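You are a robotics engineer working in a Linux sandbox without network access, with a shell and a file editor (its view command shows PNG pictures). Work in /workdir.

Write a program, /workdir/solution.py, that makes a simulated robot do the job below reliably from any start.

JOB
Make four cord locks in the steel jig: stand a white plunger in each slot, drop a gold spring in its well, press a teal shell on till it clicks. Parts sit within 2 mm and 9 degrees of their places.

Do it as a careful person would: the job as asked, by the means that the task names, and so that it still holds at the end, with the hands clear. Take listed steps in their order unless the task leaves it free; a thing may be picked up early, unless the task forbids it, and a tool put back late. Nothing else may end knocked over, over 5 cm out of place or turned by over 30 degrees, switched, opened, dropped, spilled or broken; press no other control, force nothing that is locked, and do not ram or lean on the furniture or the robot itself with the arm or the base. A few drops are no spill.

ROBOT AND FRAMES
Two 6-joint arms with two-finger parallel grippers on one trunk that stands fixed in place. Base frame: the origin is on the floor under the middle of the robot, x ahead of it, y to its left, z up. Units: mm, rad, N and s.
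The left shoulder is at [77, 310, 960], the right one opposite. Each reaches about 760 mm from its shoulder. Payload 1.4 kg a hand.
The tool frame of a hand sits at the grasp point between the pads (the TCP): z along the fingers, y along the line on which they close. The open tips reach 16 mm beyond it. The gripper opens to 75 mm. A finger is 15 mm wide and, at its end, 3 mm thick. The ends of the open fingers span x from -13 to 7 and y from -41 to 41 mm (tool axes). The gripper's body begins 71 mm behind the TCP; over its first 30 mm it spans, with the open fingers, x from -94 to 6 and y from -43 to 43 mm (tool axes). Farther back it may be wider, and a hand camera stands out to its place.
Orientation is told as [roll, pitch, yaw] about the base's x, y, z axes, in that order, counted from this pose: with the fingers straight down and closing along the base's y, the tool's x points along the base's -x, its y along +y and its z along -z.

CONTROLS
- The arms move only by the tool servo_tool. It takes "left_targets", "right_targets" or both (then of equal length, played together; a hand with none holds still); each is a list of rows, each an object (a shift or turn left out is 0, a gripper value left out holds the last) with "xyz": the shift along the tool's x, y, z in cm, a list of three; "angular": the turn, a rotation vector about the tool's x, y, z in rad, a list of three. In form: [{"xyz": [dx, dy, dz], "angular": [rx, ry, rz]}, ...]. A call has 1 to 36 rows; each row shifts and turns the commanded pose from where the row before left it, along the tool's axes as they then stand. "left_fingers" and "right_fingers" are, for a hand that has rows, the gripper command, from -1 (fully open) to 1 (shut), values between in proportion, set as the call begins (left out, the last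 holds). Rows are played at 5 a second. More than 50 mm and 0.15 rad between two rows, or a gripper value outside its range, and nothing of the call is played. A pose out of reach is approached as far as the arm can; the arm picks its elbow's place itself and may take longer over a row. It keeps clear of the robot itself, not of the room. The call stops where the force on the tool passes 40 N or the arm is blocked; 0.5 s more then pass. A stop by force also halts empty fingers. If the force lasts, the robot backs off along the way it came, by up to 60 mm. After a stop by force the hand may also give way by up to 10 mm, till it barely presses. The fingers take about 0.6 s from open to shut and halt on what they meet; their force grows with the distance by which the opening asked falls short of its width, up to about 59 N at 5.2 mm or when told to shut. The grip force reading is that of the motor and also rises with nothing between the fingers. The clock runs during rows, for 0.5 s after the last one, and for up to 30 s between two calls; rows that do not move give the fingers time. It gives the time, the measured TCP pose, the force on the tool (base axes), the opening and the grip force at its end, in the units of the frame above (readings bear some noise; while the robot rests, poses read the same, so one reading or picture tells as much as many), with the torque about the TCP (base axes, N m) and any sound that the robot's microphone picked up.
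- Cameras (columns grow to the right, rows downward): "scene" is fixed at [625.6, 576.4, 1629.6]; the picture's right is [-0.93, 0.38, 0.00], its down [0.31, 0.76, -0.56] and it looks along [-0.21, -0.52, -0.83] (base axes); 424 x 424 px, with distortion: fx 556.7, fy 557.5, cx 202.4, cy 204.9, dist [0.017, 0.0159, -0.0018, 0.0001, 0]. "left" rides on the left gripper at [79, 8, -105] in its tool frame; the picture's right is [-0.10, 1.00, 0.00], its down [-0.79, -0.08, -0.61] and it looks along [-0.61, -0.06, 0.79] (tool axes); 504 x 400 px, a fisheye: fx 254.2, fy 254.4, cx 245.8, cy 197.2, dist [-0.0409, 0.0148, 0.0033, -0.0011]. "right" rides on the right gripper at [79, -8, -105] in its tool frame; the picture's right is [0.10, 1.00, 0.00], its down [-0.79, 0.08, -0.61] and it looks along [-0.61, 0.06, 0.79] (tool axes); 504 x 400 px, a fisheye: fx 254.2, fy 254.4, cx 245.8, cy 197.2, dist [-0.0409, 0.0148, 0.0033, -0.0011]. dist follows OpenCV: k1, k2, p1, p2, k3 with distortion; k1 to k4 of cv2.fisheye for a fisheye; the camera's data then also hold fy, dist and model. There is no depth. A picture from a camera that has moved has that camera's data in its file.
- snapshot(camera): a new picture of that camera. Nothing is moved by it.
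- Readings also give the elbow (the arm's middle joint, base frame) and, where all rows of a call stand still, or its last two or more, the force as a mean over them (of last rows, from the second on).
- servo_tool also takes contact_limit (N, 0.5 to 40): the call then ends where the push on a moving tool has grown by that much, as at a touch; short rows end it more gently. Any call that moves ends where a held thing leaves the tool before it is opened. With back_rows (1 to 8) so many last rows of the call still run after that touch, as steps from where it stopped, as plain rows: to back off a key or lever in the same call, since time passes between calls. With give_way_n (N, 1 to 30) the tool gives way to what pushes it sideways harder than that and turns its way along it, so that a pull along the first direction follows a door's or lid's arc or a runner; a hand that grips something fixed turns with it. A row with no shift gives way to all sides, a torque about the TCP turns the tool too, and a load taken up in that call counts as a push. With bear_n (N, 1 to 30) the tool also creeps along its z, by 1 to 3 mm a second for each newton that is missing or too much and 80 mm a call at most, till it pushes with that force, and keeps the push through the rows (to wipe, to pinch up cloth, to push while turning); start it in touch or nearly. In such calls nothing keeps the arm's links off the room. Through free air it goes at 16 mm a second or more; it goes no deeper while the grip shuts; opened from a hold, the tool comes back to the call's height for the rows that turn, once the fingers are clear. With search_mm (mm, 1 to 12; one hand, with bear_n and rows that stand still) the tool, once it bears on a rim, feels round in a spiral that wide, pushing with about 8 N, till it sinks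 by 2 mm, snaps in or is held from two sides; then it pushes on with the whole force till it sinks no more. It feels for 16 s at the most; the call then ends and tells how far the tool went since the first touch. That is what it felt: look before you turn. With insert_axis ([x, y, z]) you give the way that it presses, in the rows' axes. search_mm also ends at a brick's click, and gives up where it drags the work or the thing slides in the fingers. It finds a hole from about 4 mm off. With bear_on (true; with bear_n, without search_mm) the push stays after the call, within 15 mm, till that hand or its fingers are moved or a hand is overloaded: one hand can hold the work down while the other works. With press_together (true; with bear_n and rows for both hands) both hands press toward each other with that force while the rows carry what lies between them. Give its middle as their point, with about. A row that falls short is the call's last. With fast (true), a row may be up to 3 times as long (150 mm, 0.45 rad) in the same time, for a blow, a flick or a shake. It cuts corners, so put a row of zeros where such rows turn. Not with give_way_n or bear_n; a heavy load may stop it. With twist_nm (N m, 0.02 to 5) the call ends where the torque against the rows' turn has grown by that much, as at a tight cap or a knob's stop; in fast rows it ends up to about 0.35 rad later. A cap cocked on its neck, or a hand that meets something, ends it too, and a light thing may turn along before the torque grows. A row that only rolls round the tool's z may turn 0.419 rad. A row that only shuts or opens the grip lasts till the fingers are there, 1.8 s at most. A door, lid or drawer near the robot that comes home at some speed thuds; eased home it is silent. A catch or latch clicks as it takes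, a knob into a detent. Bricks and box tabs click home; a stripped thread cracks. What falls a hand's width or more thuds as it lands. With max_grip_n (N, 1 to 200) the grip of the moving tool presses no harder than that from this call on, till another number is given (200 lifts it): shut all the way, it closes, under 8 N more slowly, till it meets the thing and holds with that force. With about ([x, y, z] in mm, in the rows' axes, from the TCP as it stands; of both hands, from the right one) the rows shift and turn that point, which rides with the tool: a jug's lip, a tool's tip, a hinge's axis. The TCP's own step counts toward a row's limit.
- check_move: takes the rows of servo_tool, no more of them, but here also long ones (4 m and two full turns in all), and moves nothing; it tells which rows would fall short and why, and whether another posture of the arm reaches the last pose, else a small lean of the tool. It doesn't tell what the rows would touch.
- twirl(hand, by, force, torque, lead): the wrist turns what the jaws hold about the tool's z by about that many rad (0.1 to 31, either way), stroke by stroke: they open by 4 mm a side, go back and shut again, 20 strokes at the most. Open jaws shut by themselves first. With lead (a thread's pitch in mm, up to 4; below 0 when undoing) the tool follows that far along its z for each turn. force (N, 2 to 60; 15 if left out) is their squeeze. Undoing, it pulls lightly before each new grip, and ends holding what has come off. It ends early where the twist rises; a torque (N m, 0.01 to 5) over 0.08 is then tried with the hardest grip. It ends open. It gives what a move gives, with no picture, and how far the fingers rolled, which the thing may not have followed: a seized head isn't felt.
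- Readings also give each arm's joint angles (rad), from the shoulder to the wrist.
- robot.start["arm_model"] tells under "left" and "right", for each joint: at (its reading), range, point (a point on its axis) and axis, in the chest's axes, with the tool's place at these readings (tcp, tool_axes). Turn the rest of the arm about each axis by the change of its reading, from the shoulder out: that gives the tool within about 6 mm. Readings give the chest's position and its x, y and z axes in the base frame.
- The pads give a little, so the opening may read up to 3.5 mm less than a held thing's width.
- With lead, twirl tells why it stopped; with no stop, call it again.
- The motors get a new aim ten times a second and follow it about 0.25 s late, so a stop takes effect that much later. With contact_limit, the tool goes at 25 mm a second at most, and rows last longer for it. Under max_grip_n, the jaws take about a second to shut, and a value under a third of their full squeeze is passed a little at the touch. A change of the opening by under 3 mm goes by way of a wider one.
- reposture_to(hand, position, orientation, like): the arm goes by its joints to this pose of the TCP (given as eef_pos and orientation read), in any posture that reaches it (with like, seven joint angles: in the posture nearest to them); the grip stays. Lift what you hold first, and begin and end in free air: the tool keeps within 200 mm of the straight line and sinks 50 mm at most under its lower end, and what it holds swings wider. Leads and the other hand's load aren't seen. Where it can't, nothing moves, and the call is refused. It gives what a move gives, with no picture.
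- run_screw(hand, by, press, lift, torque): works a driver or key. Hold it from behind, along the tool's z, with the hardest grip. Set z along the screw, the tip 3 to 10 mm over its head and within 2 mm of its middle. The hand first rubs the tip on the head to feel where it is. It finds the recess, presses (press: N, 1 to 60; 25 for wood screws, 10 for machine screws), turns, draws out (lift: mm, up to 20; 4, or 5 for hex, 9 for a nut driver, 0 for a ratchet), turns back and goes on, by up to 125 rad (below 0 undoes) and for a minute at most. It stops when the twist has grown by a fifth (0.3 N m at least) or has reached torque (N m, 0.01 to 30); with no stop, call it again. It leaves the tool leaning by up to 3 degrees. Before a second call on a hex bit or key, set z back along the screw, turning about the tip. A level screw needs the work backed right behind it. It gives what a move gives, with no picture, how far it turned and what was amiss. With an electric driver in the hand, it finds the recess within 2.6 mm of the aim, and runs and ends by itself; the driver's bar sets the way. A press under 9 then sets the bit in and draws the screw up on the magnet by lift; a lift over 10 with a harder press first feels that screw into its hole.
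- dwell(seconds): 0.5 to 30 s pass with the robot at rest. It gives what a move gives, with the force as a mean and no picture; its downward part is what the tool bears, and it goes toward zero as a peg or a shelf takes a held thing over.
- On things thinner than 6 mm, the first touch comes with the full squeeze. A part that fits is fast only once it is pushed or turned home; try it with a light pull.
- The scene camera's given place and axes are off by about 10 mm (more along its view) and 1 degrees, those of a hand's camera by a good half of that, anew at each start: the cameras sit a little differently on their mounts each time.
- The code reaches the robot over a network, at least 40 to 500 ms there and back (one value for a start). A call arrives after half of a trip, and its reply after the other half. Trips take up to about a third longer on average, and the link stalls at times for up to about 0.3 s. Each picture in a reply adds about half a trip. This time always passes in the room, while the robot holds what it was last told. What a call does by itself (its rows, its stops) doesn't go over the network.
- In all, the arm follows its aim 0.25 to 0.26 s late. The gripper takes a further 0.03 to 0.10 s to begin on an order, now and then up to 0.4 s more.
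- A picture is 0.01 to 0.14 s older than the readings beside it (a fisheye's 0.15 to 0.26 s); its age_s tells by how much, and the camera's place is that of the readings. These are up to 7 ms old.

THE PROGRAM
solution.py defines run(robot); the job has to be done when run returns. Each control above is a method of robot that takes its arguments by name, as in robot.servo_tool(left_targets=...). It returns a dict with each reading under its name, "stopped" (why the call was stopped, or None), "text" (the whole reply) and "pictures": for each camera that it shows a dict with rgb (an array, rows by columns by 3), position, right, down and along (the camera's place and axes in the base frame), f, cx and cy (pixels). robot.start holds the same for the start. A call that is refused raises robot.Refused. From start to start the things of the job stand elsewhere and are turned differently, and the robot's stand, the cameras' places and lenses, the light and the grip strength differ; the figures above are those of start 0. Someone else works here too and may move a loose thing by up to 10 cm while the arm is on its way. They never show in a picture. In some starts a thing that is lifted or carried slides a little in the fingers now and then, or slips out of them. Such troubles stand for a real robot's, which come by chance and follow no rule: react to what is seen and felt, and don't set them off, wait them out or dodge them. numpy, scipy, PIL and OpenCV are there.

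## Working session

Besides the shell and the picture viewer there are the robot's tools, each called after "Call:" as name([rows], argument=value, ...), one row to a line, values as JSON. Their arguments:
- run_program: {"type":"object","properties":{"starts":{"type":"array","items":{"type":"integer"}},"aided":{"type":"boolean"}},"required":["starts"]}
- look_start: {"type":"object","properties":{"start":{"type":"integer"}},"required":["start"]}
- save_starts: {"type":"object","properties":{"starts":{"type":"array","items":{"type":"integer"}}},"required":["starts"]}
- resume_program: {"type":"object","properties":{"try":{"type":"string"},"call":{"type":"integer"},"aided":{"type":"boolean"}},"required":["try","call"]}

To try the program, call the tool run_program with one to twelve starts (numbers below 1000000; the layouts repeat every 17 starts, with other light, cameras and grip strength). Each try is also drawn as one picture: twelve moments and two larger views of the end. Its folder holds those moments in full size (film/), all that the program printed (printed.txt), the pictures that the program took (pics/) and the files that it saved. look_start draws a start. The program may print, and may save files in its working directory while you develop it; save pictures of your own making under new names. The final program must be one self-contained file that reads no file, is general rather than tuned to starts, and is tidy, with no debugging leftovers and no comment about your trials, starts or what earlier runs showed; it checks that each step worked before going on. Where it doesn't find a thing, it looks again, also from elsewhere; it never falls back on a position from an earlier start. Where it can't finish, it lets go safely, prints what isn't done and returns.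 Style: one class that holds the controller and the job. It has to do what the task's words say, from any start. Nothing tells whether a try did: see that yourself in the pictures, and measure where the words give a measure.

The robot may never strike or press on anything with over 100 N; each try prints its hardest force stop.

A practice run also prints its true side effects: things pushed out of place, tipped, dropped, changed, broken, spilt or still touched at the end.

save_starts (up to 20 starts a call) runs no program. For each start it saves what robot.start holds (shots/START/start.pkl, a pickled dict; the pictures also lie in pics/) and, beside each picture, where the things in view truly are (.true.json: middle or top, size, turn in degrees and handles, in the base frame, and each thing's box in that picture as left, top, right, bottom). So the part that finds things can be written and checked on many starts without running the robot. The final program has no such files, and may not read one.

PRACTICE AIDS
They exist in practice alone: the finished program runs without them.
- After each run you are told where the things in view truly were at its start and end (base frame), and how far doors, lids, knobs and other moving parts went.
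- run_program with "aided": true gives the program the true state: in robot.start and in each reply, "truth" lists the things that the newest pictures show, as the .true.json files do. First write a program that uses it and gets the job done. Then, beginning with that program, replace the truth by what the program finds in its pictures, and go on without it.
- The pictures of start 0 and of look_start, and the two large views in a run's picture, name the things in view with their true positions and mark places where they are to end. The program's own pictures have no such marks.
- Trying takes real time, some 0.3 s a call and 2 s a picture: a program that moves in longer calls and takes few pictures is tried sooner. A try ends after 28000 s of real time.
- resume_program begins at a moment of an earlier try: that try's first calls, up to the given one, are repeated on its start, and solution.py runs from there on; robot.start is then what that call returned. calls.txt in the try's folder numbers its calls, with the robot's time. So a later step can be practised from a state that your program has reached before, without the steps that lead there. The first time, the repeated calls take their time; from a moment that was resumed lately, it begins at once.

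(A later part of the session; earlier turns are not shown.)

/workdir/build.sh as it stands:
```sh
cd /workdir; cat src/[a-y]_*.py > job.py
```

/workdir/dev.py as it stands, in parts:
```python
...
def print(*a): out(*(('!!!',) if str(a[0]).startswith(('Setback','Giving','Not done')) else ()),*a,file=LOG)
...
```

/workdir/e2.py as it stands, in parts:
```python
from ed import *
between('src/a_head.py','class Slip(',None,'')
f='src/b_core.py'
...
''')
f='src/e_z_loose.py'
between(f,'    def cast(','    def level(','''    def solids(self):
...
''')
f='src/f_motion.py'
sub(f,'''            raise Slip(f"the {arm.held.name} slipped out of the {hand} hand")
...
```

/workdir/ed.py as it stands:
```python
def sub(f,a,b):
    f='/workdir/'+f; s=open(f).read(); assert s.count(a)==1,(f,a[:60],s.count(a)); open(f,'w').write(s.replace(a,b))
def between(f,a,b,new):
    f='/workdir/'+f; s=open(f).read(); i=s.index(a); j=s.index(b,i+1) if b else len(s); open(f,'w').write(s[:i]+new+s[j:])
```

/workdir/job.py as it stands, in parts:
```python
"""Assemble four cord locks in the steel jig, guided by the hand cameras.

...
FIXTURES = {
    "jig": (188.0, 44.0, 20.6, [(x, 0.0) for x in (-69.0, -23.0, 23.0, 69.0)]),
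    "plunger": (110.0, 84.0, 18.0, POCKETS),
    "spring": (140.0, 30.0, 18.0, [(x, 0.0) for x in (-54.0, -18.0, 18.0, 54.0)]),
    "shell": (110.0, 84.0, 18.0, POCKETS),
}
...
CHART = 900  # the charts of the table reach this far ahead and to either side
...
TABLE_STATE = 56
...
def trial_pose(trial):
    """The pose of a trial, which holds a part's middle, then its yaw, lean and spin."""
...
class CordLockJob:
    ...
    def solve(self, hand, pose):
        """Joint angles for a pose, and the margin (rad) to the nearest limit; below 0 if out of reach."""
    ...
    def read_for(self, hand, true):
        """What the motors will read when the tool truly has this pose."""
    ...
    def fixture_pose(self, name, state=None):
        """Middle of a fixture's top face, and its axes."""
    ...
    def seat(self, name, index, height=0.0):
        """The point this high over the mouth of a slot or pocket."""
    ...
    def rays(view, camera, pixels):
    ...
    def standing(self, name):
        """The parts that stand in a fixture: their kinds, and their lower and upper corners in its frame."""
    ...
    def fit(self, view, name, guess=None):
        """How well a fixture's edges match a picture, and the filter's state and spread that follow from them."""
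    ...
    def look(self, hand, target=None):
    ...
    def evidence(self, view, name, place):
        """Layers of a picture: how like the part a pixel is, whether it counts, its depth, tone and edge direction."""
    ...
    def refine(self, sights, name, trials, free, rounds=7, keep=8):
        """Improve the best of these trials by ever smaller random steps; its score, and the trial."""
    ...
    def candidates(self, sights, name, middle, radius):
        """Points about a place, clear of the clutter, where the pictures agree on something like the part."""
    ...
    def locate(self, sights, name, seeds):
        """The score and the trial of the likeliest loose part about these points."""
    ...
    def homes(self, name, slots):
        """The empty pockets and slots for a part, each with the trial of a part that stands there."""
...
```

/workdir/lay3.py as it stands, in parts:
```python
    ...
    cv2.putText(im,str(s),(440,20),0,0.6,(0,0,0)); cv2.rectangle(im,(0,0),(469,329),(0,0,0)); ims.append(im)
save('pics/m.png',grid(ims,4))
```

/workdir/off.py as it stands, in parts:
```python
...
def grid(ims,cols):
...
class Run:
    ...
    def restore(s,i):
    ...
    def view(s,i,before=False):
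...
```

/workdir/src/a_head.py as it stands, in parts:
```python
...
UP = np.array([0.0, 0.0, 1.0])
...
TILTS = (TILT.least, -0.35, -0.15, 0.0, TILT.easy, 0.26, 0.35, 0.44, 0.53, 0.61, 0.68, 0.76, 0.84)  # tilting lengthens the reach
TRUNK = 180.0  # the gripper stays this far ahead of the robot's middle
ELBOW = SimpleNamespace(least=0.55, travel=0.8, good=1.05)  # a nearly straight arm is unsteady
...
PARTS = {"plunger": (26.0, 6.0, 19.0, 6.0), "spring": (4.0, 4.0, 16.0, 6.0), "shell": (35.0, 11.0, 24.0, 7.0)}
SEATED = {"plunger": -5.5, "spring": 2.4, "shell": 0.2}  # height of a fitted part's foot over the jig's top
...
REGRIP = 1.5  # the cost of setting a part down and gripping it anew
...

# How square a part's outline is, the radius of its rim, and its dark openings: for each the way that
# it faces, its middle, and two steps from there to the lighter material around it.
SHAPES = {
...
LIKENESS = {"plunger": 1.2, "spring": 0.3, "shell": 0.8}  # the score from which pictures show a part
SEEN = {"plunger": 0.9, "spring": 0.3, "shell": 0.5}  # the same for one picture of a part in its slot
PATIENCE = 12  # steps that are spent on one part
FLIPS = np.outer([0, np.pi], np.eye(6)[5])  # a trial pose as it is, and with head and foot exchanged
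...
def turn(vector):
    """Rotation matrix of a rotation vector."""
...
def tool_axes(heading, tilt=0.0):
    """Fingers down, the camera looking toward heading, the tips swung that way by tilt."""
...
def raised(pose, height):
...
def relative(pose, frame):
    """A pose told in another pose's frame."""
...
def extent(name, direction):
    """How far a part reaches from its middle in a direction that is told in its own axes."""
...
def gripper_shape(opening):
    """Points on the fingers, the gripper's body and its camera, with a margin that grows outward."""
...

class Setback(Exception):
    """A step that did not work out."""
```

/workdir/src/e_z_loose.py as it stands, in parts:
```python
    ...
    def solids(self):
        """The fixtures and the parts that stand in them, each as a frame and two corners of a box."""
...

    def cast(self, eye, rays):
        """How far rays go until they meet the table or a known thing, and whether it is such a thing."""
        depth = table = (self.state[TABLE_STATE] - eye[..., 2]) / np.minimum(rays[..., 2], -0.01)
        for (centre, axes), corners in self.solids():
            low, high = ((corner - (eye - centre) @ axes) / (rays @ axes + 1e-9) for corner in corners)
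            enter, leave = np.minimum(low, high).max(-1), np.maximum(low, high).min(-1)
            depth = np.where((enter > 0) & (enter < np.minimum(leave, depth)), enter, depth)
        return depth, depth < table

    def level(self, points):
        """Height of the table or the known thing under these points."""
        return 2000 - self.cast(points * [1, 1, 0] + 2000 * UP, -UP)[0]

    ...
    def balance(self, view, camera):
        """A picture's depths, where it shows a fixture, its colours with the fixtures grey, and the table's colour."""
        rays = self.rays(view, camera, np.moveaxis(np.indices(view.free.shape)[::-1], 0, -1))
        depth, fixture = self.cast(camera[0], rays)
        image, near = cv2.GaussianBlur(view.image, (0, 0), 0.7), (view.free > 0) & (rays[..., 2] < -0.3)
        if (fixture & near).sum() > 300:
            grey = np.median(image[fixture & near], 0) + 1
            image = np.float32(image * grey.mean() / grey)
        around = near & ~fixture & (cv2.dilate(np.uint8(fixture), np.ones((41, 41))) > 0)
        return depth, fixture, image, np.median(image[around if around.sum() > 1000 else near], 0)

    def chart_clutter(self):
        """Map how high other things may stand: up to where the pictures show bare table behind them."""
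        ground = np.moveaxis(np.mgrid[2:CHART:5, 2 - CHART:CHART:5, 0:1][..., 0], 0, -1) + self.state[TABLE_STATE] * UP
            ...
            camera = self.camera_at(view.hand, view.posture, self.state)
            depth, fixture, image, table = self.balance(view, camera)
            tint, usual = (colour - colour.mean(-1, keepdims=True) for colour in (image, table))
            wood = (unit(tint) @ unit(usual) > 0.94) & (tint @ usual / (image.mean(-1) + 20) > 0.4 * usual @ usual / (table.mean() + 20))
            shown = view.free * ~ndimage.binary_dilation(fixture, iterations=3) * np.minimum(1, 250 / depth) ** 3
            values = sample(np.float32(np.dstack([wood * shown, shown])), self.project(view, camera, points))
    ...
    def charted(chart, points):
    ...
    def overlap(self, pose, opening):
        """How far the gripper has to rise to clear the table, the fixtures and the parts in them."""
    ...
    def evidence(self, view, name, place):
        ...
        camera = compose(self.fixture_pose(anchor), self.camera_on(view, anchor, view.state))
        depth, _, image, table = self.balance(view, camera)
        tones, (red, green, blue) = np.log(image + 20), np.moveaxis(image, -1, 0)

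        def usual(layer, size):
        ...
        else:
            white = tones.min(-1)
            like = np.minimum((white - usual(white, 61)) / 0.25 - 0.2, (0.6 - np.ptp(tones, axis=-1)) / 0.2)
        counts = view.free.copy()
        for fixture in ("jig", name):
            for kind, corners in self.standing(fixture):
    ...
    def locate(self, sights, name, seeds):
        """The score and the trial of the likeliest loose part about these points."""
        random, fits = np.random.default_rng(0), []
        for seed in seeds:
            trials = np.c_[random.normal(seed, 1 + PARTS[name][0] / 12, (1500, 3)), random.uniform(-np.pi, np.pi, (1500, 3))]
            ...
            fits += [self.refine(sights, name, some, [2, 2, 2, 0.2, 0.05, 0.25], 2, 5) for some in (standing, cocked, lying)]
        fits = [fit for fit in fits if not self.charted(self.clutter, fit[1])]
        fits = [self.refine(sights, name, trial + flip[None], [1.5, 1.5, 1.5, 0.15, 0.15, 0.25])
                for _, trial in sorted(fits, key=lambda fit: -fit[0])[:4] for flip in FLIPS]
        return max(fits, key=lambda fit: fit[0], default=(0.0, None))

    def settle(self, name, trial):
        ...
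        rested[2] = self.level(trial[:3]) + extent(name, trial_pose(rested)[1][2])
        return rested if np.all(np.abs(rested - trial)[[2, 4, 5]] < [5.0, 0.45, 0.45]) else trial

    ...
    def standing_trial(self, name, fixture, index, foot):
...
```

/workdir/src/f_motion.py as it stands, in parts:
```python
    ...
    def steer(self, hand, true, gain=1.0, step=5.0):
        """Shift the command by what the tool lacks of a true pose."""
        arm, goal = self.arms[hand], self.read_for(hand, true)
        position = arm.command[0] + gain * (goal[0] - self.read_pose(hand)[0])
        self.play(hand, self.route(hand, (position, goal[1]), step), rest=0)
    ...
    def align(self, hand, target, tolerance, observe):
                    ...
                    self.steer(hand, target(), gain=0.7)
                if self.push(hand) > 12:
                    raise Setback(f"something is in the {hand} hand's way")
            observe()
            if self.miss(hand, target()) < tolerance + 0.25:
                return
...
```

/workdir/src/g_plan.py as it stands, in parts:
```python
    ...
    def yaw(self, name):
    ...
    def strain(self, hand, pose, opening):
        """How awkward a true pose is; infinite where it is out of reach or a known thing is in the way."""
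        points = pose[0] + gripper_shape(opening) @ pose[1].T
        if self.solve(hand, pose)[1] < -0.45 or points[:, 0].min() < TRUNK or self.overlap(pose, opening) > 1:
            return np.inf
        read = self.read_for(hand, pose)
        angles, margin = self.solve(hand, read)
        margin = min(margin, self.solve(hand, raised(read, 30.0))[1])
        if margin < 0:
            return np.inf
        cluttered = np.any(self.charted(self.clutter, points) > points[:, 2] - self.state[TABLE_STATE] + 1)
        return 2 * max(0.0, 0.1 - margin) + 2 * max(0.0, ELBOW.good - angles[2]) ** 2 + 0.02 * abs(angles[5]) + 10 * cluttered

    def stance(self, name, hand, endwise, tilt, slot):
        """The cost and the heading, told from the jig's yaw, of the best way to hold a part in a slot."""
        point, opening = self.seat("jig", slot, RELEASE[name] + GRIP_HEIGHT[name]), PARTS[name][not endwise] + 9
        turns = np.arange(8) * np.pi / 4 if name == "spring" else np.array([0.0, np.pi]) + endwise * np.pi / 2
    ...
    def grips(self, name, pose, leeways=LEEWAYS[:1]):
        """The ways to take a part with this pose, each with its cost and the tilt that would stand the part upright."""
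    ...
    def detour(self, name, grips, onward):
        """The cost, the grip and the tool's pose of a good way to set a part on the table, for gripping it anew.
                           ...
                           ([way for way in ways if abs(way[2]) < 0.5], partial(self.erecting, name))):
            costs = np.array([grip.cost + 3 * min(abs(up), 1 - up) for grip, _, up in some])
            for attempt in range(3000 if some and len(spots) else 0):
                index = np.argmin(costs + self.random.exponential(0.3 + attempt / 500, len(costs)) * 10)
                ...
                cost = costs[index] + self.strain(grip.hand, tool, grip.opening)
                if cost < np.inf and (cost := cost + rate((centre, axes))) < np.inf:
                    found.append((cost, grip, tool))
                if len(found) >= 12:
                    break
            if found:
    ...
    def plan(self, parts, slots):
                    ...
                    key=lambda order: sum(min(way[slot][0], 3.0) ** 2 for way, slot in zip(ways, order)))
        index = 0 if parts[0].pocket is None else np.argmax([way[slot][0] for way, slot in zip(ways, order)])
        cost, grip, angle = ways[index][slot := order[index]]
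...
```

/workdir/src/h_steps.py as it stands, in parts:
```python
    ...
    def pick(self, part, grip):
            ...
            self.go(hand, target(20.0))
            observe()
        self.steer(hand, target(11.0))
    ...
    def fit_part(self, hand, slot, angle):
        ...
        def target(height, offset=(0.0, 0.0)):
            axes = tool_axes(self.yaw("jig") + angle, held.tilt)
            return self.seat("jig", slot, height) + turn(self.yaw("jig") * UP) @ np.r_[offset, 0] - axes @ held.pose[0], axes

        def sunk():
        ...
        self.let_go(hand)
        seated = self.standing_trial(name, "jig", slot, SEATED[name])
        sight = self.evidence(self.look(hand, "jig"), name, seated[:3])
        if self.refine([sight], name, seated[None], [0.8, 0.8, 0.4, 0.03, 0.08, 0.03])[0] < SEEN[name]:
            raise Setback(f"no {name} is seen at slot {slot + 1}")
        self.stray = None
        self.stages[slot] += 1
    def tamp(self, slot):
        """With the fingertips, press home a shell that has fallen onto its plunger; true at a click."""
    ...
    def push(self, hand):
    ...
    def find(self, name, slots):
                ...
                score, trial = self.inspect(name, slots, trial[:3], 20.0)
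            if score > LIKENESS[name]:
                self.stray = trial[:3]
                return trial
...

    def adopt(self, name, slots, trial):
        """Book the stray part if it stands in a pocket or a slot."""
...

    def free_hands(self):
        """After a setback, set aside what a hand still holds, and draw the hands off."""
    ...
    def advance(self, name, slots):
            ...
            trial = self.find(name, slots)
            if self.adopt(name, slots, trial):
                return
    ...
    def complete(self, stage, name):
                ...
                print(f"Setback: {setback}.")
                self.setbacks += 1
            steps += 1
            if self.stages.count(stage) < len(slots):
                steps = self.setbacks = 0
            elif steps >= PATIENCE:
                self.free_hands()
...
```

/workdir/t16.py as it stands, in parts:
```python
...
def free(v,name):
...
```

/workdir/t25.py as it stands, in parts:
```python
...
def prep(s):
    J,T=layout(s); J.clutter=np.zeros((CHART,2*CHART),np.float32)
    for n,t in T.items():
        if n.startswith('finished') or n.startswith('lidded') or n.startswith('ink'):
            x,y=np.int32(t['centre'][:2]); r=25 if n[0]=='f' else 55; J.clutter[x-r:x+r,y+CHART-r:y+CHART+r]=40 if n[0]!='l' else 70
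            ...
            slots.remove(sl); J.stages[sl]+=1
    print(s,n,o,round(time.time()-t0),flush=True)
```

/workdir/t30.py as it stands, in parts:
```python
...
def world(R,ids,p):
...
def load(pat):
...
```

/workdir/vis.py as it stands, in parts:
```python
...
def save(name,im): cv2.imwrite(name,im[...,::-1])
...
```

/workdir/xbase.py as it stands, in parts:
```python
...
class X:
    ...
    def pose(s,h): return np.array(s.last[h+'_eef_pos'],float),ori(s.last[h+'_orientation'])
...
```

```bash
cd /workdir; cat > s6.py <<'E'
from t30 import *
from multiprocessing import Pool
def cases(pat,kinds):
    out=[]
    for R in load(pat):
        for k,n in enumerate(R.notes):
            if n[0]=='inspect' and n[1] in kinds and len(n[5])>1: out.append((R.dir[5:],k))
    return out
C={}
def get(c):
    if c[0] not in C: C.clear(); C[c[0]]=next(load(c[0]))
    R=C[c[0]]; return R,R.notes[c[1]]
def unbooked(R,ids,name,place,radius):
    J=R.J; T={tuple(t['centre']):t for i in ids for t in R.L[i][2]['truth'] if t['name'].endswith(name) and t['name']!='cord lock shell'}
    known=[world(R,ids,J.fixture_pose(f)[0]+J.fixture_pose(f)[1]@c.mean(0)) for f in FIXTURES for k,c in J.standing(f) if k==name]
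    w=world(R,ids,place)
    return [t for t in T.values() if all(np.linalg.norm(k-t['centre'])>7 for k in known) and np.abs((w-t['centre'])[:2]).max()<radius]
def one(c):
    R,(_,name,slots,place,radius,ids,sc0,t0)=get(c); J=R.J
    V=[R.view(i) for i in ids]; S=[J.evidence(v,name,place) for v in V]
    seeds=[t[:3] for _,_,t in J.homes(name,slots) if np.linalg.norm((t[:3]-place)[:2])<radius]
    sc,t=J.locate(S,name,seeds+J.candidates(S,name,place,radius)) if not hasattr(J,'in_place') else J.likeliest(S,name,slots,place,radius)
    T=unbooked(R,ids,name,place,radius); hs=[]
    for f,i,h in J.homes(name,slots):
        if np.linalg.norm((h[:3]-place)[:2])<radius:
            occ=any(np.linalg.norm(world(R,ids,h[:3])-x['centre'])<6 for x in T)
            hs.append((f[:3],'FULL' if occ else 'e',round(J.refine(S,name,h[None],[0.8,0.8,0.4,0.03,0.08,0.03])[0],2)))
    if t is None: return (c,ids,name,sc0,0,'none',len(T),None,hs)
    w=world(R,ids,t[:3]); d=min([np.linalg.norm(w-x['centre']) for x in T],default=99)
    return (c,ids,name,sc0,sc,'HIT' if d<7 else 'miss' if T else 'neg',d,(w.round(),round(np.degrees(np.arccos(trial_pose(t)[1][2,2]))),[(x['centre'],x['tilt']) for x in T][:2]),hs)
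if __name__=='__main__':
    import os; cv2.setNumThreads(1)
    cs=pickle.load(open(sys.argv[1],'rb')) if sys.argv[1].endswith('.pkl') else cases(sys.argv[1],sys.argv[2].split(','))
    with Pool(2) as p: res=p.map(one,cs,chunksize=max(1,len(cs)//8))
    pickle.dump(res,open('find.pkl','wb')); print(len(res))
E
cat > s7.py <<'E'
import pickle,sys,numpy as np
res=pickle.load(open('find.pkl','rb'))
for name in ('plunger','spring','shell'):
    rs=[r for r in res if r[2]==name]
    if not rs: continue
    print('==',name)
    for k in ('HIT','miss','neg'): print(k,' '.join(f'{x:.2f}' for x in sorted((r[4] for r in rs if r[5]==k),reverse=k!='HIT')[:45]),len([r for r in rs if r[5]==k]))
    for f in ('jig',name[:3]):
        for k in ('FULL','e'): print('home',f,k,' '.join(f'{x:.2f}' for x in sorted((h[2] for r in rs for h in r[8] if h[0]==f and h[1]==k),reverse=k=='e')[:25]))
    for r in sorted([r for r in rs if r[5] in('miss','neg')],key=lambda r:-r[4])[:int(sys.argv[1])]: print(r[0][0],r[1],f'{r[3]:.2f}>{r[4]:.2f}',r[5],r[7],r[8])
E
export OMP_NUM_THREADS=1; python3 - <<'E'
from s6 import *
cs=cases('016,017_start17,017_start23,017_start31,017_start44,017_start49,017_start55',['plunger']); print(len(cs))
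rng=np.random.default_rng(0); keep=[]
for c in cs:
    R,n=get(c); R.restore(n[5][-1]); T=unbooked(R,n[5],n[1],n[3],n[4])
    if any(t['centre'][2]<760 or t['tilt']>20 for t in T) or n[6]>1.1 or rng.random()<(0.35 if T else 0.12): keep.append(c)
print(len(keep)); pickle.dump(keep,open('cs_pl.pkl','wb'))
E
```

```text
252
144
```

```bash
cd /workdir; cat > e3.py <<'E'
from ed import *
f='src/e_z_loose.py'
between(f,'    def cast(self','    def level(self','''    def cast(self, eye, rays):
        """How far rays go, and what they meet: 0 the table, 1 the side of a known thing, 2 its top."""
        depth, face = (self.state[TABLE_STATE] - eye[..., 2]) / np.minimum(rays[..., 2], -0.01), 0
        for (centre, axes), corners in self.solids():
            low, high = ((corner - (eye - centre) @ axes) / (rays @ axes + 1e-9) for corner in corners)
            enter, leave = np.minimum(low, high).max(-1), np.maximum(low, high).min(-1)
            meets = (enter > 0) & (enter < np.minimum(leave, depth))
            depth, face = np.where(meets, enter, depth), np.where(meets, 1 + (enter == high[..., 2]), face)
        return depth, face

''')
sub(f,'''where it shows a fixture, its colours''','''the faces that it shows, its colours''')
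sub(f,'''        depth, fixture = self.cast(camera[0], rays)
        image, near = cv2.GaussianBlur(view.image, (0, 0), 0.7), (view.free > 0) & (rays[..., 2] < -0.3)
''','''        depth, faces = self.cast(camera[0], rays)
        image, fixture, near = cv2.GaussianBlur(view.image, (0, 0), 0.7), faces > 0, (view.free > 0) & (rays[..., 2] < -0.3)
''')
sub(f,'return depth, fixture, image, np.median','return depth, faces, image, np.median')
sub(f,'depth, fixture, image, table = self.balance(view, camera)','depth, faces, image, table = self.balance(view, camera)')
sub(f,'ndimage.binary_dilation(fixture, iterations=3)','ndimage.binary_dilation(faces, iterations=3)')
sub(f,'depth, _, image, table = self.balance(view, camera)','depth, faces, image, table = self.balance(view, camera)')
sub(f,'''            white = tones.min(-1)
            like = np.minimum((white - usual(white, 61)) / 0.25 - 0.2, (0.6 - np.ptp(tones, axis=-1)) / 0.2)
        counts = view.free.copy()
''','''            seams = cv2.morphologyEx(np.uint8(faces), cv2.MORPH_GRADIENT, np.ones((5, 5))) > 0
            white, counts = tones.min(-1), counts * ~seams
            nearest = (ndimage.distance_transform_edt((faces != face) | (counts == 0), None, False, True) for face in range(3))
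            lighter = white - np.choose(faces, [usual(white[tuple(index)], 61) for index in nearest])
            like = np.minimum(lighter / 0.25 - 0.2, (0.6 - np.ptp(tones, axis=-1)) / 0.2)
''')
sub(f,"        tones, (red, green, blue) = np.log(image + 20), np.moveaxis(image, -1, 0)\n","        tones, (red, green, blue), counts = np.log(image + 20), np.moveaxis(image, -1, 0), view.free.copy()\n")
E
python3 e3.py; sh build.sh; export OMP_NUM_THREADS=1; time python3 s6.py cs_pl.pkl; python3 s7.py 14
```

```text
144
== plunger
HIT 0.73 0.74 0.78 0.80 0.83 0.83 0.84 0.88 0.89 0.89 0.92 0.94 0.94 0.95 0.95 0.96 0.96 0.97 0.97 0.98 0.99 0.99 1.02 1.04 1.06 1.06 1.08 1.09 1.11 1.11 1.11 1.12 1.12 1.12 1.13 1.13 1.13 1.13 1.14 1.14 1.14 1.14 1.14 1.14 1.16 92
miss 1.24 1.22 0.94 0.92 0.85 5
neg 1.29 1.14 1.04 1.02 0.96 0.94 0.91 0.90 0.89 0.87 0.86 0.85 0.84 0.83 0.83 0.83 0.81 0.81 0.78 0.77 0.77 0.75 0.74 0.74 0.73 0.67 0.67 0.65 0.65 0.63 0.63 0.63 0.62 0.61 0.60 0.60 0.59 0.59 0.55 0.55 0.54 0.54 0.54 0.53 0.50 47
home jig FULL 0.50 0.51 0.53 0.54 0.56 0.58 0.58 0.59 0.59 0.61 0.61 0.61 0.62 0.63 0.63 0.67 0.68 0.68 0.72 0.72 0.72 0.73 0.75 0.77 0.77
home jig e 0.85 0.73 0.72 0.58 0.55 0.52 0.45 0.44 0.43 0.43 0.42 0.42 0.41 0.41 0.41 0.40 0.40 0.40 0.40 0.39 0.39 0.38 0.38 0.38 0.38
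home plu FULL 1.54
home plu e 0.38 0.37 0.36 0.34 0.33 0.33 0.32 0.31 0.30 0.29 0.29 0.29 0.29 0.28 0.27 0.27 0.27 0.27 0.27 0.26 0.26 0.26 0.26 0.26 0.25
016_start18 [112, 116, 120, 124] 1.17>1.29 neg (array([385., 244., 753.]), 165, []) [('plu', 'e', np.float64(0.28)), ('plu', 'e', np.float64(0.26))]
017_start23 [962, 966] 1.33>1.24 miss (array([547., -81., 766.]), 167, [([639.0, -74.0, 765.0], 10), ([593.0, -77.0, 765.0], 0)]) [('jig', 'FULL', np.float64(1.12)), ('jig', 'FULL', np.float64(0.72))]
017_start23 [876, 880] 1.18>1.22 miss (array([550., -81., 759.]), 10, [([639.0, -74.0, 765.0], 10), ([593.0, -77.0, 765.0], 0)]) [('jig', 'FULL', np.float64(1.08)), ('jig', 'FULL', np.float64(0.75))]
017_start44 [654, 658] 1.13>1.14 neg (array([ 253., -168.,  739.]), 21, []) []
017_start44 [224, 228, 232, 236] 0.92>1.04 neg (array([468.,  91., 751.]), 152, []) [('plu', 'e', np.float64(0.32))]
017_start44 [446, 450] 1.28>1.02 neg (array([ 240., -166.,  735.]), 11, []) []
017_start31 [276, 280] 1.10>0.96 neg (array([ 607., -258.,  768.]), 162, []) []
017_start23 [267, 271] 0.96>0.94 neg (array([642., -77., 757.]), 82, []) [('jig', 'e', np.float64(0.24))]
017_start23 [259, 263] 1.13>0.94 miss (array([500., -86., 756.]), 23, [([593.0, -77.0, 765.0], 0)]) [('jig', 'e', np.float64(0.73)), ('jig', 'e', np.float64(0.42)), ('jig', 'FULL', np.float64(0.92)), ('jig', 'e', np.float64(0.08))]
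017_start55 [375, 379] 1.21>0.92 miss (array([251., 275., 757.]), 5, [([251.0, 186.0, 765.0], 0), ([247.0, 278.0, 765.0], 0)]) [('jig', 'FULL', np.float64(0.63)), ('jig', 'e', np.float64(0.4)), ('jig', 'FULL', np.float64(0.85)), ('jig', 'e', np.float64(0.33))]
017_start31 [496, 500] 1.08>0.91 neg (array([ 583., -311.,  769.]), 163, []) []
017_start44 [583, 587, 591, 595] 1.15>0.90 neg (array([364.,  66., 775.]), 98, []) [('plu', 'e', np.float64(0.19)), ('plu', 'e', np.float64(0.36)), ('plu', 'e', np.float64(0.2)), ('plu', 'e', np.float64(0.33))]
017_start44 [310, 314, 318, 322] 1.25>0.89 neg (array([482.,  -3., 750.]), 163, []) []
017_start55 [621, 625, 629] 1.16>0.87 neg (array([251., 185., 765.]), 8, []) []
real	4m27.653s
user	8m14.368s
sys	0m3.943s
```

```bash
cd /workdir; python3 - <<'E'
from s6 import *
res=pickle.load(open('find.pkl','rb'))
for r in res:
    if r[5]=='HIT' and not any(h[1]=='FULL' and h[0]=='jig' for h in r[8]): print(r[0][0][-2:],r[1][0],len(r[1]),f'{r[3]:.2f}>{r[4]:.2f} d {r[6]:.1f}',r[7][1],r[7][2][0][1],end=' | ')
ims=[]
for R in load('016,017_start17,017_start23,017_start31,017_start44,017_start49,017_start55'):
    J=R.J; n=[n for n in R.notes if n[0]=='clutter'][0]; J.state=n[2]; im=np.repeat(255-J.clutter[...,None]*2.5,3,2).astype(np.uint8).copy()
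    for f in FIXTURES:
        c,a=J.fixture_pose(f); P=c+(np.array([[-1,-1,0],[1,-1,0],[1,1,0],[-1,1,0]])*np.array(FIXTURES[f][:3])/2)@a.T
        cv2.polylines(im,[np.int32(P[:,1::-1]+[CHART,0])],True,(0,0,255),2)
    T={t['name']:t for l in R.L[:60] for t in l[2].get('truth') or []}
    off=J.fixture_pose('jig')[0]-T['steel jig']['centre']
    for k,t in T.items():
        if k.startswith(('finished','lidded','ink')): cv2.circle(im,tuple(np.int32((t['centre']+off)[1::-1]+[CHART,0])),20,(255,0,0),2)
    ims.append(cv2.resize(im[100:800,400:1400][::-1,::-1],None,fx=0.5,fy=0.5))
save('pics/m.png',grid(ims,3))
E
```

```text
18 37 4 1.49>1.55 d 2.0 5 0 | 18 128 4 2.01>2.02 d 1.6 89 90 | 18 180 4 2.06>2.06 d 1.2 95 90 | 18 228 4 1.94>1.94 d 1.1 1 0 | 17 55 4 1.30>1.30 d 6.7 6 0 | 17 99 2 2.13>2.13 d 1.5 3 0 | 17 347 4 1.46>1.46 d 6.5 9 0 | 17 379 4 1.89>1.89 d 3.3 87 90 | 17 396 3 2.06>2.06 d 1.3 89 90 | 17 444 4 1.91>1.91 d 1.7 4 0 | 17 537 4 1.93>1.93 d 3.0 3 0 | 17 642 4 1.96>1.96 d 2.5 3 0 | 23 56 4 1.74>1.74 d 1.6 1 0 | 31 52 4 1.83>1.83 d 3.1 3 0 | 31 572 4 1.86>1.87 d 2.5 3 0 | 31 673 4 1.85>1.85 d 1.2 91 0 | 31 689 2 2.09>2.08 d 1.4 94 90 | 31 740 4 2.09>2.09 d 2.4 90 0 | 31 790 2 1.89>1.90 d 1.9 3 0 | 31 899 2 1.65>1.65 d 2.7 3 0 | 31 1115 4 1.82>1.81 d 2.3 2 0 | 31 1131 4 1.79>1.80 d 2.7 7 0 | 31 1184 4 1.80>1.80 d 2.7 2 0 | 31 1292 4 1.83>1.83 d 2.6 0 0 | 31 1344 4 1.74>1.74 d 2.1 0 0 | 44 408 2 1.18>1.11 d 2.4 10 0 | 44 616 2 1.17>1.06 d 2.2 5 0 | 49 230 4 1.23>0.80 d 0.5 3 0 | 49 379 4 1.24>0.84 d 1.2 4 0 | 49 713 4 1.22>0.78 d 1.3 4 0 | 49 761 4 1.28>1.04 d 1.3 3 0 | 49 863 4 1.90>1.90 d 1.9 4 0 | 49 961 4 1.79>1.79 d 2.2 1 0 | 49 1016 4 1.80>1.80 d 2.1 5 0 | 49 1123 4 1.86>1.86 d 1.9 1 0 | 49 1176 4 1.87>1.87 d 1.7 4 0 | 49 1216 4 2.05>2.02 d 1.1 90 90 | 49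 1264 4 2.07>2.07 d 2.1 91 90 | 49 1314 4 1.88>1.88 d 1.8 2 0 | 49 1367 4 1.78>1.78 d 2.1 4 0 | 49 1422 4 1.88>1.88 d 1.6 3 0 | 55 383 3 1.16>0.83 d 0.7 5 0 | 55 555 4 1.76>1.76 d 2.5 3 0 | 55 687 4 1.03>0.73 d 0.9 5 0 | 55 758 4 1.11>0.74 d 1.1 3 0 | 
```

View /workdir/pics/m.png

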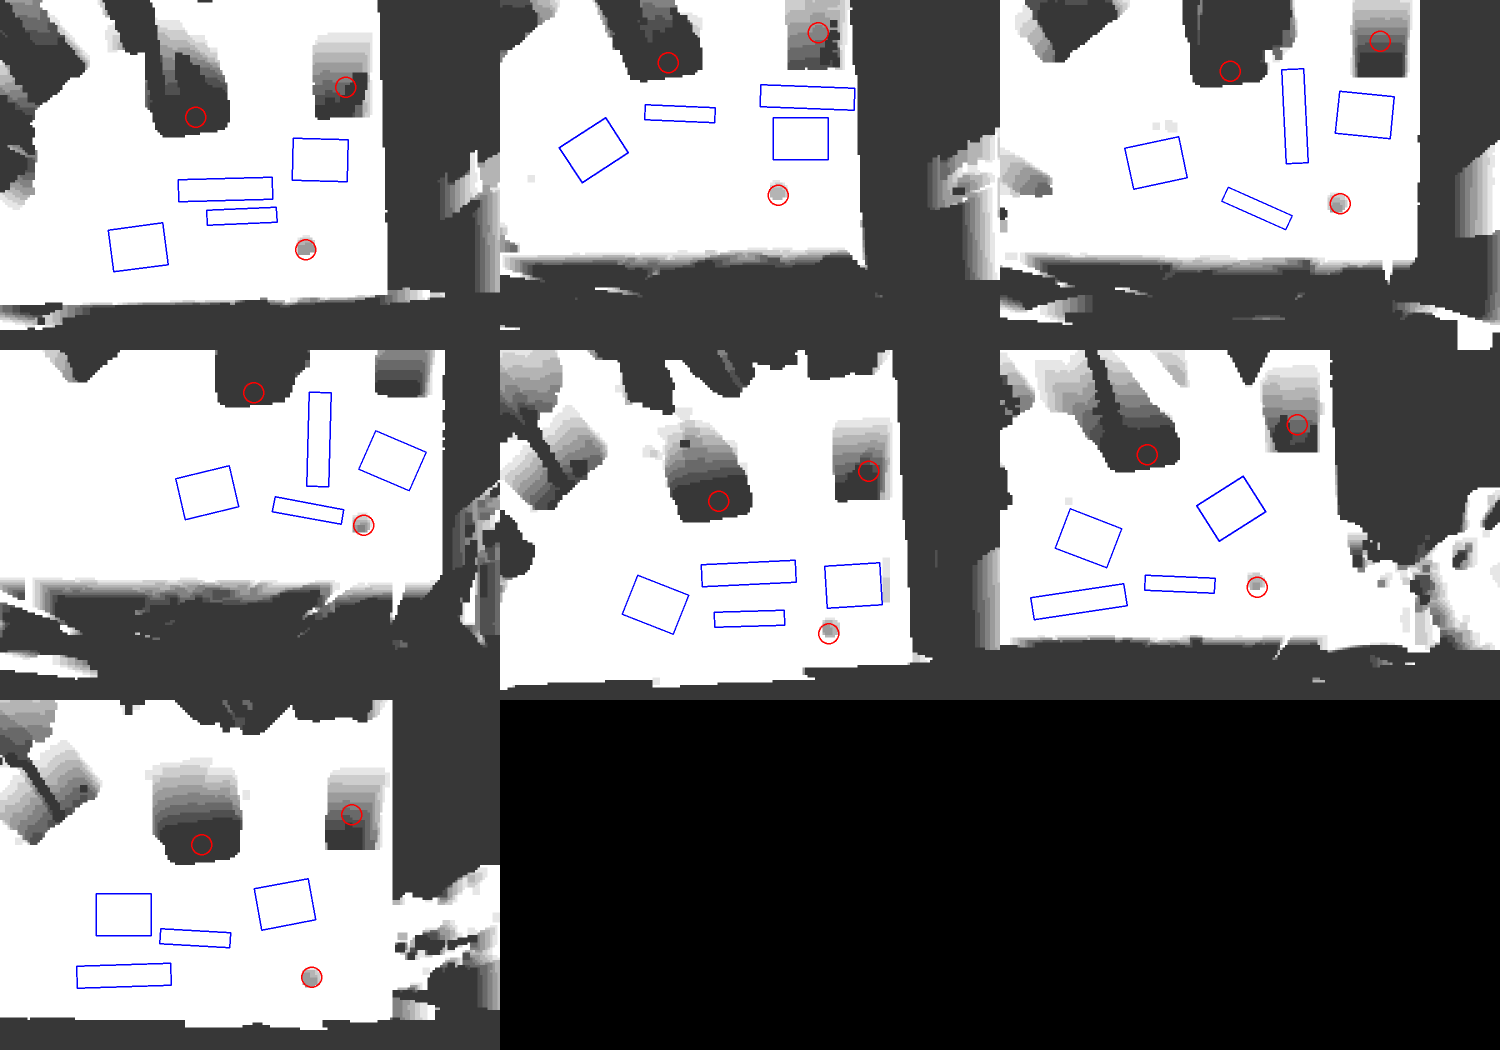

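```bash
cd /workdir; cat > e3.py <<'E'
from ed import *
f='src/a_head.py'
sub(f,'TRUNK = 180.0  # the gripper stays this far ahead of the robot\'s middle','TRUNK = SimpleNamespace(low=160.0, high=135.0, step=100.0)  # the least x of the gripper, under and over a step in height')
between(f,'PECKS = ','\n# How square','''# Aims at a slot, ahead of the hand and to its side, in the order in which they are tried.
PECKS = ((0, 0), (0, 0), (1.5, 0), (0, 1), (0, -1), (-1.5, 0), (3, 0), (-3, 0), (0, 2), (0, -2), (4.5, 0), (-4.5, 0))
''')
sub(f,'SEEN = {"plunger": 0.9, "spring": 0.3, "shell": 0.5}  # the same for one picture of a part in its slot','SEEN = {"spring": 0.2, "shell": 0.8}  # the same for one picture of a fitted part; a plunger is checked by its depth')
sub(f,'''class Setback(Exception):
    """A step that did not work out."""
''','''class Setback(Exception):
    """A step that did not work out."""
    steps = 1


class Impasse(Setback):
    """A setback that is unlikely to pass by trying again."""
    steps = 4
''')
f='src/g_plan.py'
sub(f,'''        points = pose[0] + gripper_shape(opening) @ pose[1].T
        if self.solve(hand, pose)[1] < -0.45 or points[:, 0].min() < TRUNK or self.overlap(pose, opening) > 1:
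            return np.inf
        read = self.read_for(hand, pose)
        angles, margin = self.solve(hand, read)
        margin = min(margin, self.solve(hand, raised(read, 30.0))[1])
        if margin < 0:
            return np.inf
        cluttered = np.any(self.charted(self.clutter, points) > points[:, 2] - self.state[TABLE_STATE] + 1)
''','''        if self.solve(hand, pose)[1] < -0.45 or self.overlap(pose, opening) > 1:
            return np.inf
        read, points = self.read_for(hand, pose), pose[0] + gripper_shape(opening) @ pose[1].T
        (angles, margin), heights = self.solve(hand, read), points[:, 2] - self.state[TABLE_STATE]
        margin = min(margin, self.solve(hand, raised(read, 30.0))[1])
        if margin < 0 or np.any((points + read[0] - pose[0])[:, 0] < np.where(heights < TRUNK.step, TRUNK.low, TRUNK.high)):
            return np.inf
        cluttered = np.any(self.charted(self.clutter, points) > heights + 1)
''')
sub(f,'PARTS[name][not endwise] + 9','PARTS[name][not endwise] + 4')
sub(f,'''            costs = np.array([grip.cost + 3 * min(abs(up), 1 - up) for grip, _, up in some])
''','''            costs, rated = np.array([grip.cost + 3 * min(abs(up), 1 - up) for grip, _, up in some]), 0
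''')
sub(f,'''                if cost < np.inf and (cost := cost + rate((centre, axes))) < np.inf:
                    found.append((cost, grip, tool))
                if len(found) >= 12:
''','''                rated += cost < np.inf
                if cost < np.inf and (cost := cost + rate((centre, axes))) < np.inf:
                    found.append((cost, grip, tool))
                if len(found) >= 12 or rated >= 250:
''')
between(f,"        index = 0 if parts[0].pocket is None",None,'''        hardest = np.argsort([-way[slot][0] for way, slot in zip(ways, order)])
        for index in [0] if parts[0].pocket is None else hardest:
            cost, grip, angle = ways[index][slot := order[index]]
            if cost > REGRIP and (other := self.detour(name, grips[index], onward))[0] + REGRIP < cost:
                return parts[index], other[1], None, other[2]
            if cost < np.inf:
                return parts[index], grip, slot, angle
        raise Impasse(f"no way is found to bring a {name} to the jig")

''')
f='src/f_motion.py'
sub(f,'''        arm, goal = self.arms[hand], self.read_for(hand, true)
        position = arm''','''        if self.push(hand) > 12:
            raise Setback(f"something is in the {hand} hand's way")
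        arm, goal = self.arms[hand], self.read_for(hand, true)
        position = arm''')
sub(f,'''                if self.push(hand) > 12:
                    raise Setback(f"something is in the {hand} hand's way")
            observe()''','''            observe()''')
f='src/h_steps.py'
sub(f,'''            axes = tool_axes(self.yaw("jig") + angle, held.tilt)
            return self.seat("jig", slot, height) + turn(self.yaw("jig") * UP) @ np.r_[offset, 0] - axes @ held.pose[0], axes
''','''            heading = self.yaw("jig") + angle
            axes = tool_axes(heading, held.tilt)
            return self.seat("jig", slot, height) + turn(heading * UP) @ np.r_[offset, 0] - axes @ held.pose[0], axes
''')
sub(f,'''        seated = self.standing_trial(name, "jig", slot, SEATED[name])
        sight = self.evidence(self.look(hand, "jig"), name, seated[:3])
        if self.refine([sight], name, seated[None], [0.8, 0.8, 0.4, 0.03, 0.08, 0.03])[0] < SEEN[name]:
            raise Setback(f"no {name} is seen at slot {slot + 1}")
''','''        if name in SEEN:
            seated = self.standing_trial(name, "jig", slot, SEATED[name])
            sight = self.evidence(self.look(hand, "jig"), name, seated[:3])
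            if self.refine([sight], name, seated[None], [0.8, 0.8, 0.4, 0.03, 0.08, 0.03])[0] < SEEN[name]:
                raise Setback(f"no {name} is seen at slot {slot + 1}")
''')
sub(f,'''            if score > LIKENESS[name]:
                self.stray''','''            if score > LIKENESS[name] or score > 0.6 * LIKENESS[name] and self.home_of(name, slots, trial):
                self.stray''')
between(f,'    def adopt(self','    def free_hands(self','''    def home_of(self, name, slots, trial):
        """The fixture and the pocket or slot in which a found part stands, if any."""
        for fixture, index, home in self.homes(name, slots):
            offset, axes = relative(trial_pose(trial), trial_pose(home))
            if name == "spring":  # too little of it shows over a plunger to tell how it stands
                upright = fixture == "jig" or abs(axes[2, 2]) > 0.9
            else:
                upright = (abs(axes[2, 2]) if fixture == "jig" else axes[2, 2]) > 0.9 and abs(axes[0, 0]) > 0.93
            if upright and np.linalg.norm(offset[:2]) < 3 + PARTS[name][1] / 4 and abs(offset[2]) < 6.0:
                return fixture, index
        return None

    def adopt(self, name, fixture, index):
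        """Book the stray part in its pocket or slot; false for a shell that does not go home there."""
        if fixture != "jig":
            self.stock[name].append(index)
        elif name != "shell" or self.tamp(index):
            self.stages[index] += 1
        else:
            return False
        self.stray = None
        return True

''')
sub(f,'            if self.adopt(name, slots, trial):','            if (home := self.home_of(name, slots, trial)) and self.adopt(name, *home):')
sub(f,'''                self.setbacks += 1
            steps += 1
''','''                self.setbacks += 1
                steps += setback.steps
            else:
                steps += 1
''')
f='src/e_z_loose.py'
sub(f,'''        fits = [fit for fit in fits if not self.charted(self.clutter, fit[1])]
        fits = [self.refine(sights, name, trial + flip[None], [1.5, 1.5, 1.5, 0.15, 0.15, 0.25])
                for _, trial in sorted(fits, key=lambda fit: -fit[0])[:4] for flip in FLIPS]
        return max(fits, key=lambda fit: fit[0], default=(0.0, None))
''','''        fits = [self.refine(sights, name, trial + flip[None], [1.5, 1.5, 1.5, 0.15, 0.15, 0.25])
                for _, trial in sorted(filter(possible, fits), key=lambda fit: -fit[0])[:4] for flip in FLIPS]
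        return max(filter(possible, fits), key=lambda fit: fit[0], default=(0.0, None))
''')
sub(f,'''        random, fits = np.random.default_rng(0), []
        for seed in seeds:''','''        def possible(fit):
            centre, axes = trial_pose(fit[1])
            return centre[2] - extent(name, axes[2]) > self.state[TABLE_STATE] - 6 and not self.charted(self.clutter, centre)

        random, fits = np.random.default_rng(0), []
        for seed in seeds:''')
sub(f,'< [5.0, 0.45, 0.45]) else trial','< [7.5 if square[0] % 2 == 0 else 5.0, 0.45, 0.45]) else trial')
E
python3 e3.py; sh build.sh; sed -i "s/    J,T=layout(s); J.clutter=np.zeros/    J,T=layout(s%17); off=np.r_[np.random.default_rng(s).uniform(-12,12,2),0]*(s>16); J.state[44:56]+=np.tile(off,4); J.clutter=np.zeros/" t25.py; sed -i "s/print(s,n,o/print(s%17,n,o/" t25.py; export OMP_NUM_THREADS=1; (python3 t25.py 0 17 34 51 68 6 23 40 57 14 31 48 65 > o_a.txt 2>&1 & python3 t25.py 13 30 47 64 81 4 21 38 55 15 32 1 2 3 5 7 8 9 11 12 16 > o_b.txt 2>&1; wait); cat o_a.txt o_b.txt
```

```text
0 372  | l10>rE25 l0>rE20 l15>rE25 lE48(1.3) | r48(1.0) l44 r44 r35 | rE30 rE25 rE20 rE20 15
0 390  | lE20>rE25 l15>rE30 l10>rE25 lE48(1.4) | r48(1.0) l44(0.9) r44 r35 | rE30 rE25 rE25 rE20 13
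0 390  | l10>r25 l15>r30 lE48(1.6) lE44(1.1) | l44(0.8) r39 l39 r35 | rE30 rE25 rE20 r25 13
0 383  | l15>rE20 l15>rE25 l15>rE25 lE48(1.4) | r48(1.0) l44(0.9) r44 r39 | rE35 rE30 rE25 rE20 16
0 391  | l10>rE30 l10>rE30 l0>rE25 lE44(1.2) | l48(0.9) r44 l44 r39 | rE30 rE25 rE25 rE20 13
6 490  | l15>r30 r48(1.1) l44(0.8) l35 | r39 r25 r20 r10 | rE25 r39 rE20 r30 10
6 486  | l10>r30 r48(1.3) l44(0.9) l35 | r39 r35 r20 r15 | rE30 r39 rE20 r30 11
6 506  | l10>r30 r48(1.4) l44(0.9) l35 | r39 r35 r20 r15 | rE30 r39 rE20 r30 10
6 477  | l15>r30 r48(1.2) l44(0.9) l35 | r39 r35 r20 r10 | rE30 r39 rE20 r30 11
14 372  | rE48(1.7) r48(1.0) rE35 r35 | r44 r35 r25 r15 | r44(0.8) r35 r25 r15 7
14 369  | l15>r25 r48(1.1) rE35 r39 | r44(0.9) r35 r25 r15 | r44(0.9) r35 r25 r15 9
14 363  | rE48(1.5) r44(1.0) rE35 r35 | r44 r35 r25 r15 | r44 r35 r25 r15 7
14 355  | rE39(1.2) r44(0.8) rE30 r35 | r44 r35 r25 r15 | r39 r30 r25 r15 6
13 378  | l10 l10 l10 l10 | l10 l10 l10 l10 | l20 l20 l10 l10 10
13 385  | l10 l10 l10 l10 | l10 l10 l10 l10 | l20 l20 l10 l10 10
13 381  | l10 l10 l10 l10 | l10 l10 l10 l10 | l20 l20 l10 l10 10
13 362  | l10 l10 l10 l10 | l10 l10 l10 l10 | l20 l20 l10 l10 10
13 381  | l10 l10 l10 l10 | l10 l10 l10 l10 | r20 l20 l10 l10 10
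4 228  | l10 l10 l10 l10 | l10 l10 l10 l10 | r15 l15 l10 l10 9
4 207  | l10 l10 l10 l10 | l10 l10 l10 l10 | r20 l15 l10 l10 9
4 237  | l10 l10 l10 l10 | l10 l10 l10 l10 | r15 l15 l10 l10 9
4 208  | l10 l10 l10 l10 | l10 l10 l10 l10 | r20 l15 l10 l10 9
15 339  | l10 l10 l10 l10 | l10 l10 l10 l10 | l25 l20 l15 l10 8
15 358  | l10 l10 l10 l10 | l10 l10 l10 l10 | l20 l15 l10 l10 8
1 234  | l10 l10 l10 l10 | l10 l10 r10 l10 | r25 r15 r10 r10 10
2 153  | l15 l10 l10 l10 | r10 l10 r10 l10 | r15 r10 r10 r10 10
3 252  | l10 l10 l10 l10 | l10 r10 r10 r10 | r15 r10 r10 r10 10
5 214  | l25 l15 l10 l10 | r20 l15 l10 l10 | rE30 l39 r30 r20 8
7 183  | l10 l10 l10 l10 | l10 l10 l10 l10 | r15 r10 r10 r10 10
8 272  | l25 l20 r20 l15 | l15 r10 r10 r10 | r15 r10 r10 r10 8
9 158  | l10 l10 l10 r15 | l10 r10 r10 r10 | r15 r10 r10 r10 10
11 290  | rE30 rE25 l30 l25 | l20 r20 r15 r10 | r30 r25 r15 r10 6
12 192  | l10 l10 l10 l10 | l10 l10 l10 r10 | l25 r25 r15 r10 8
16 210  | l25 r25 r25 l15 | l20 r20 l15 r15 | r35 r30 r20 r15 7
```

```bash
cd /workdir; ls; ls runs | tail -20; cat build.sh mk.sh; wc -l src/*
```

```text
build.sh
cs_pl.pkl
dev.py
drops.py
e1.py
e2.py
e3.py
ed.py
errs.py
ev.py
ev2.py
find.pkl
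job.py
kin.py
lay.py
lay2.py
lay3.py
match.pkl
mk.sh
mont.py
o1.py
o2.py
o3.py
o_a.txt
o_b.txt
off.py
pics
reach.py
runs
s1.py
s2.py
s3.py
s4.py
s5.py
s6.py
s7.py
shots
solution.py
src
src_bak1
src_bak2
start0
t1.py
t10.py
t11.py
t12.py
t13.py
t14.py
t15.py
t16.py
t17.py
t18.py
t19.py
t2.py
t20.py
t21.py
t22.py
t23.py
t24.py
t25.py
t26.py
t27.py
t28.py
t29.py
t3.py
t30.py
t31.py
t4.py
t5.py
t6.py
t7.py
t8.py
t9.py
v1.py
v2.py
v3.py
v4.py
vis.py
x1.py
x2.py
x3.py
x4.py
x5.py
x6.py
x7.py
x8.py
xbase.py
xcommon.py
010_start32
010_start33
011_start32
012_start35
012_start36
012_start38
012_start41
012_start42
012_start46
013_start11
014_start8
016_start18
017_start17
017_start23
017_start31
017_start44
017_start47
017_start49
017_start55
018_start47
cd /workdir; cat src/[a-y]_*.py > job.py
cd /workdir; sh build.sh; cat job.py dev.py $1 > solution.py; python3 -c "import ast;ast.parse(open('solution.py').read())"; python3 -m pyflakes job.py 2>/dev/null
  233 src/a_head.py
  117 src/b_core.py
  125 src/c_vision.py
  107 src/d_filter.py
  114 src/e_search.py
  217 src/e_z_loose.py
  116 src/f_motion.py
  124 src/g_plan.py
  377 src/h_steps.py
 1530 total
```

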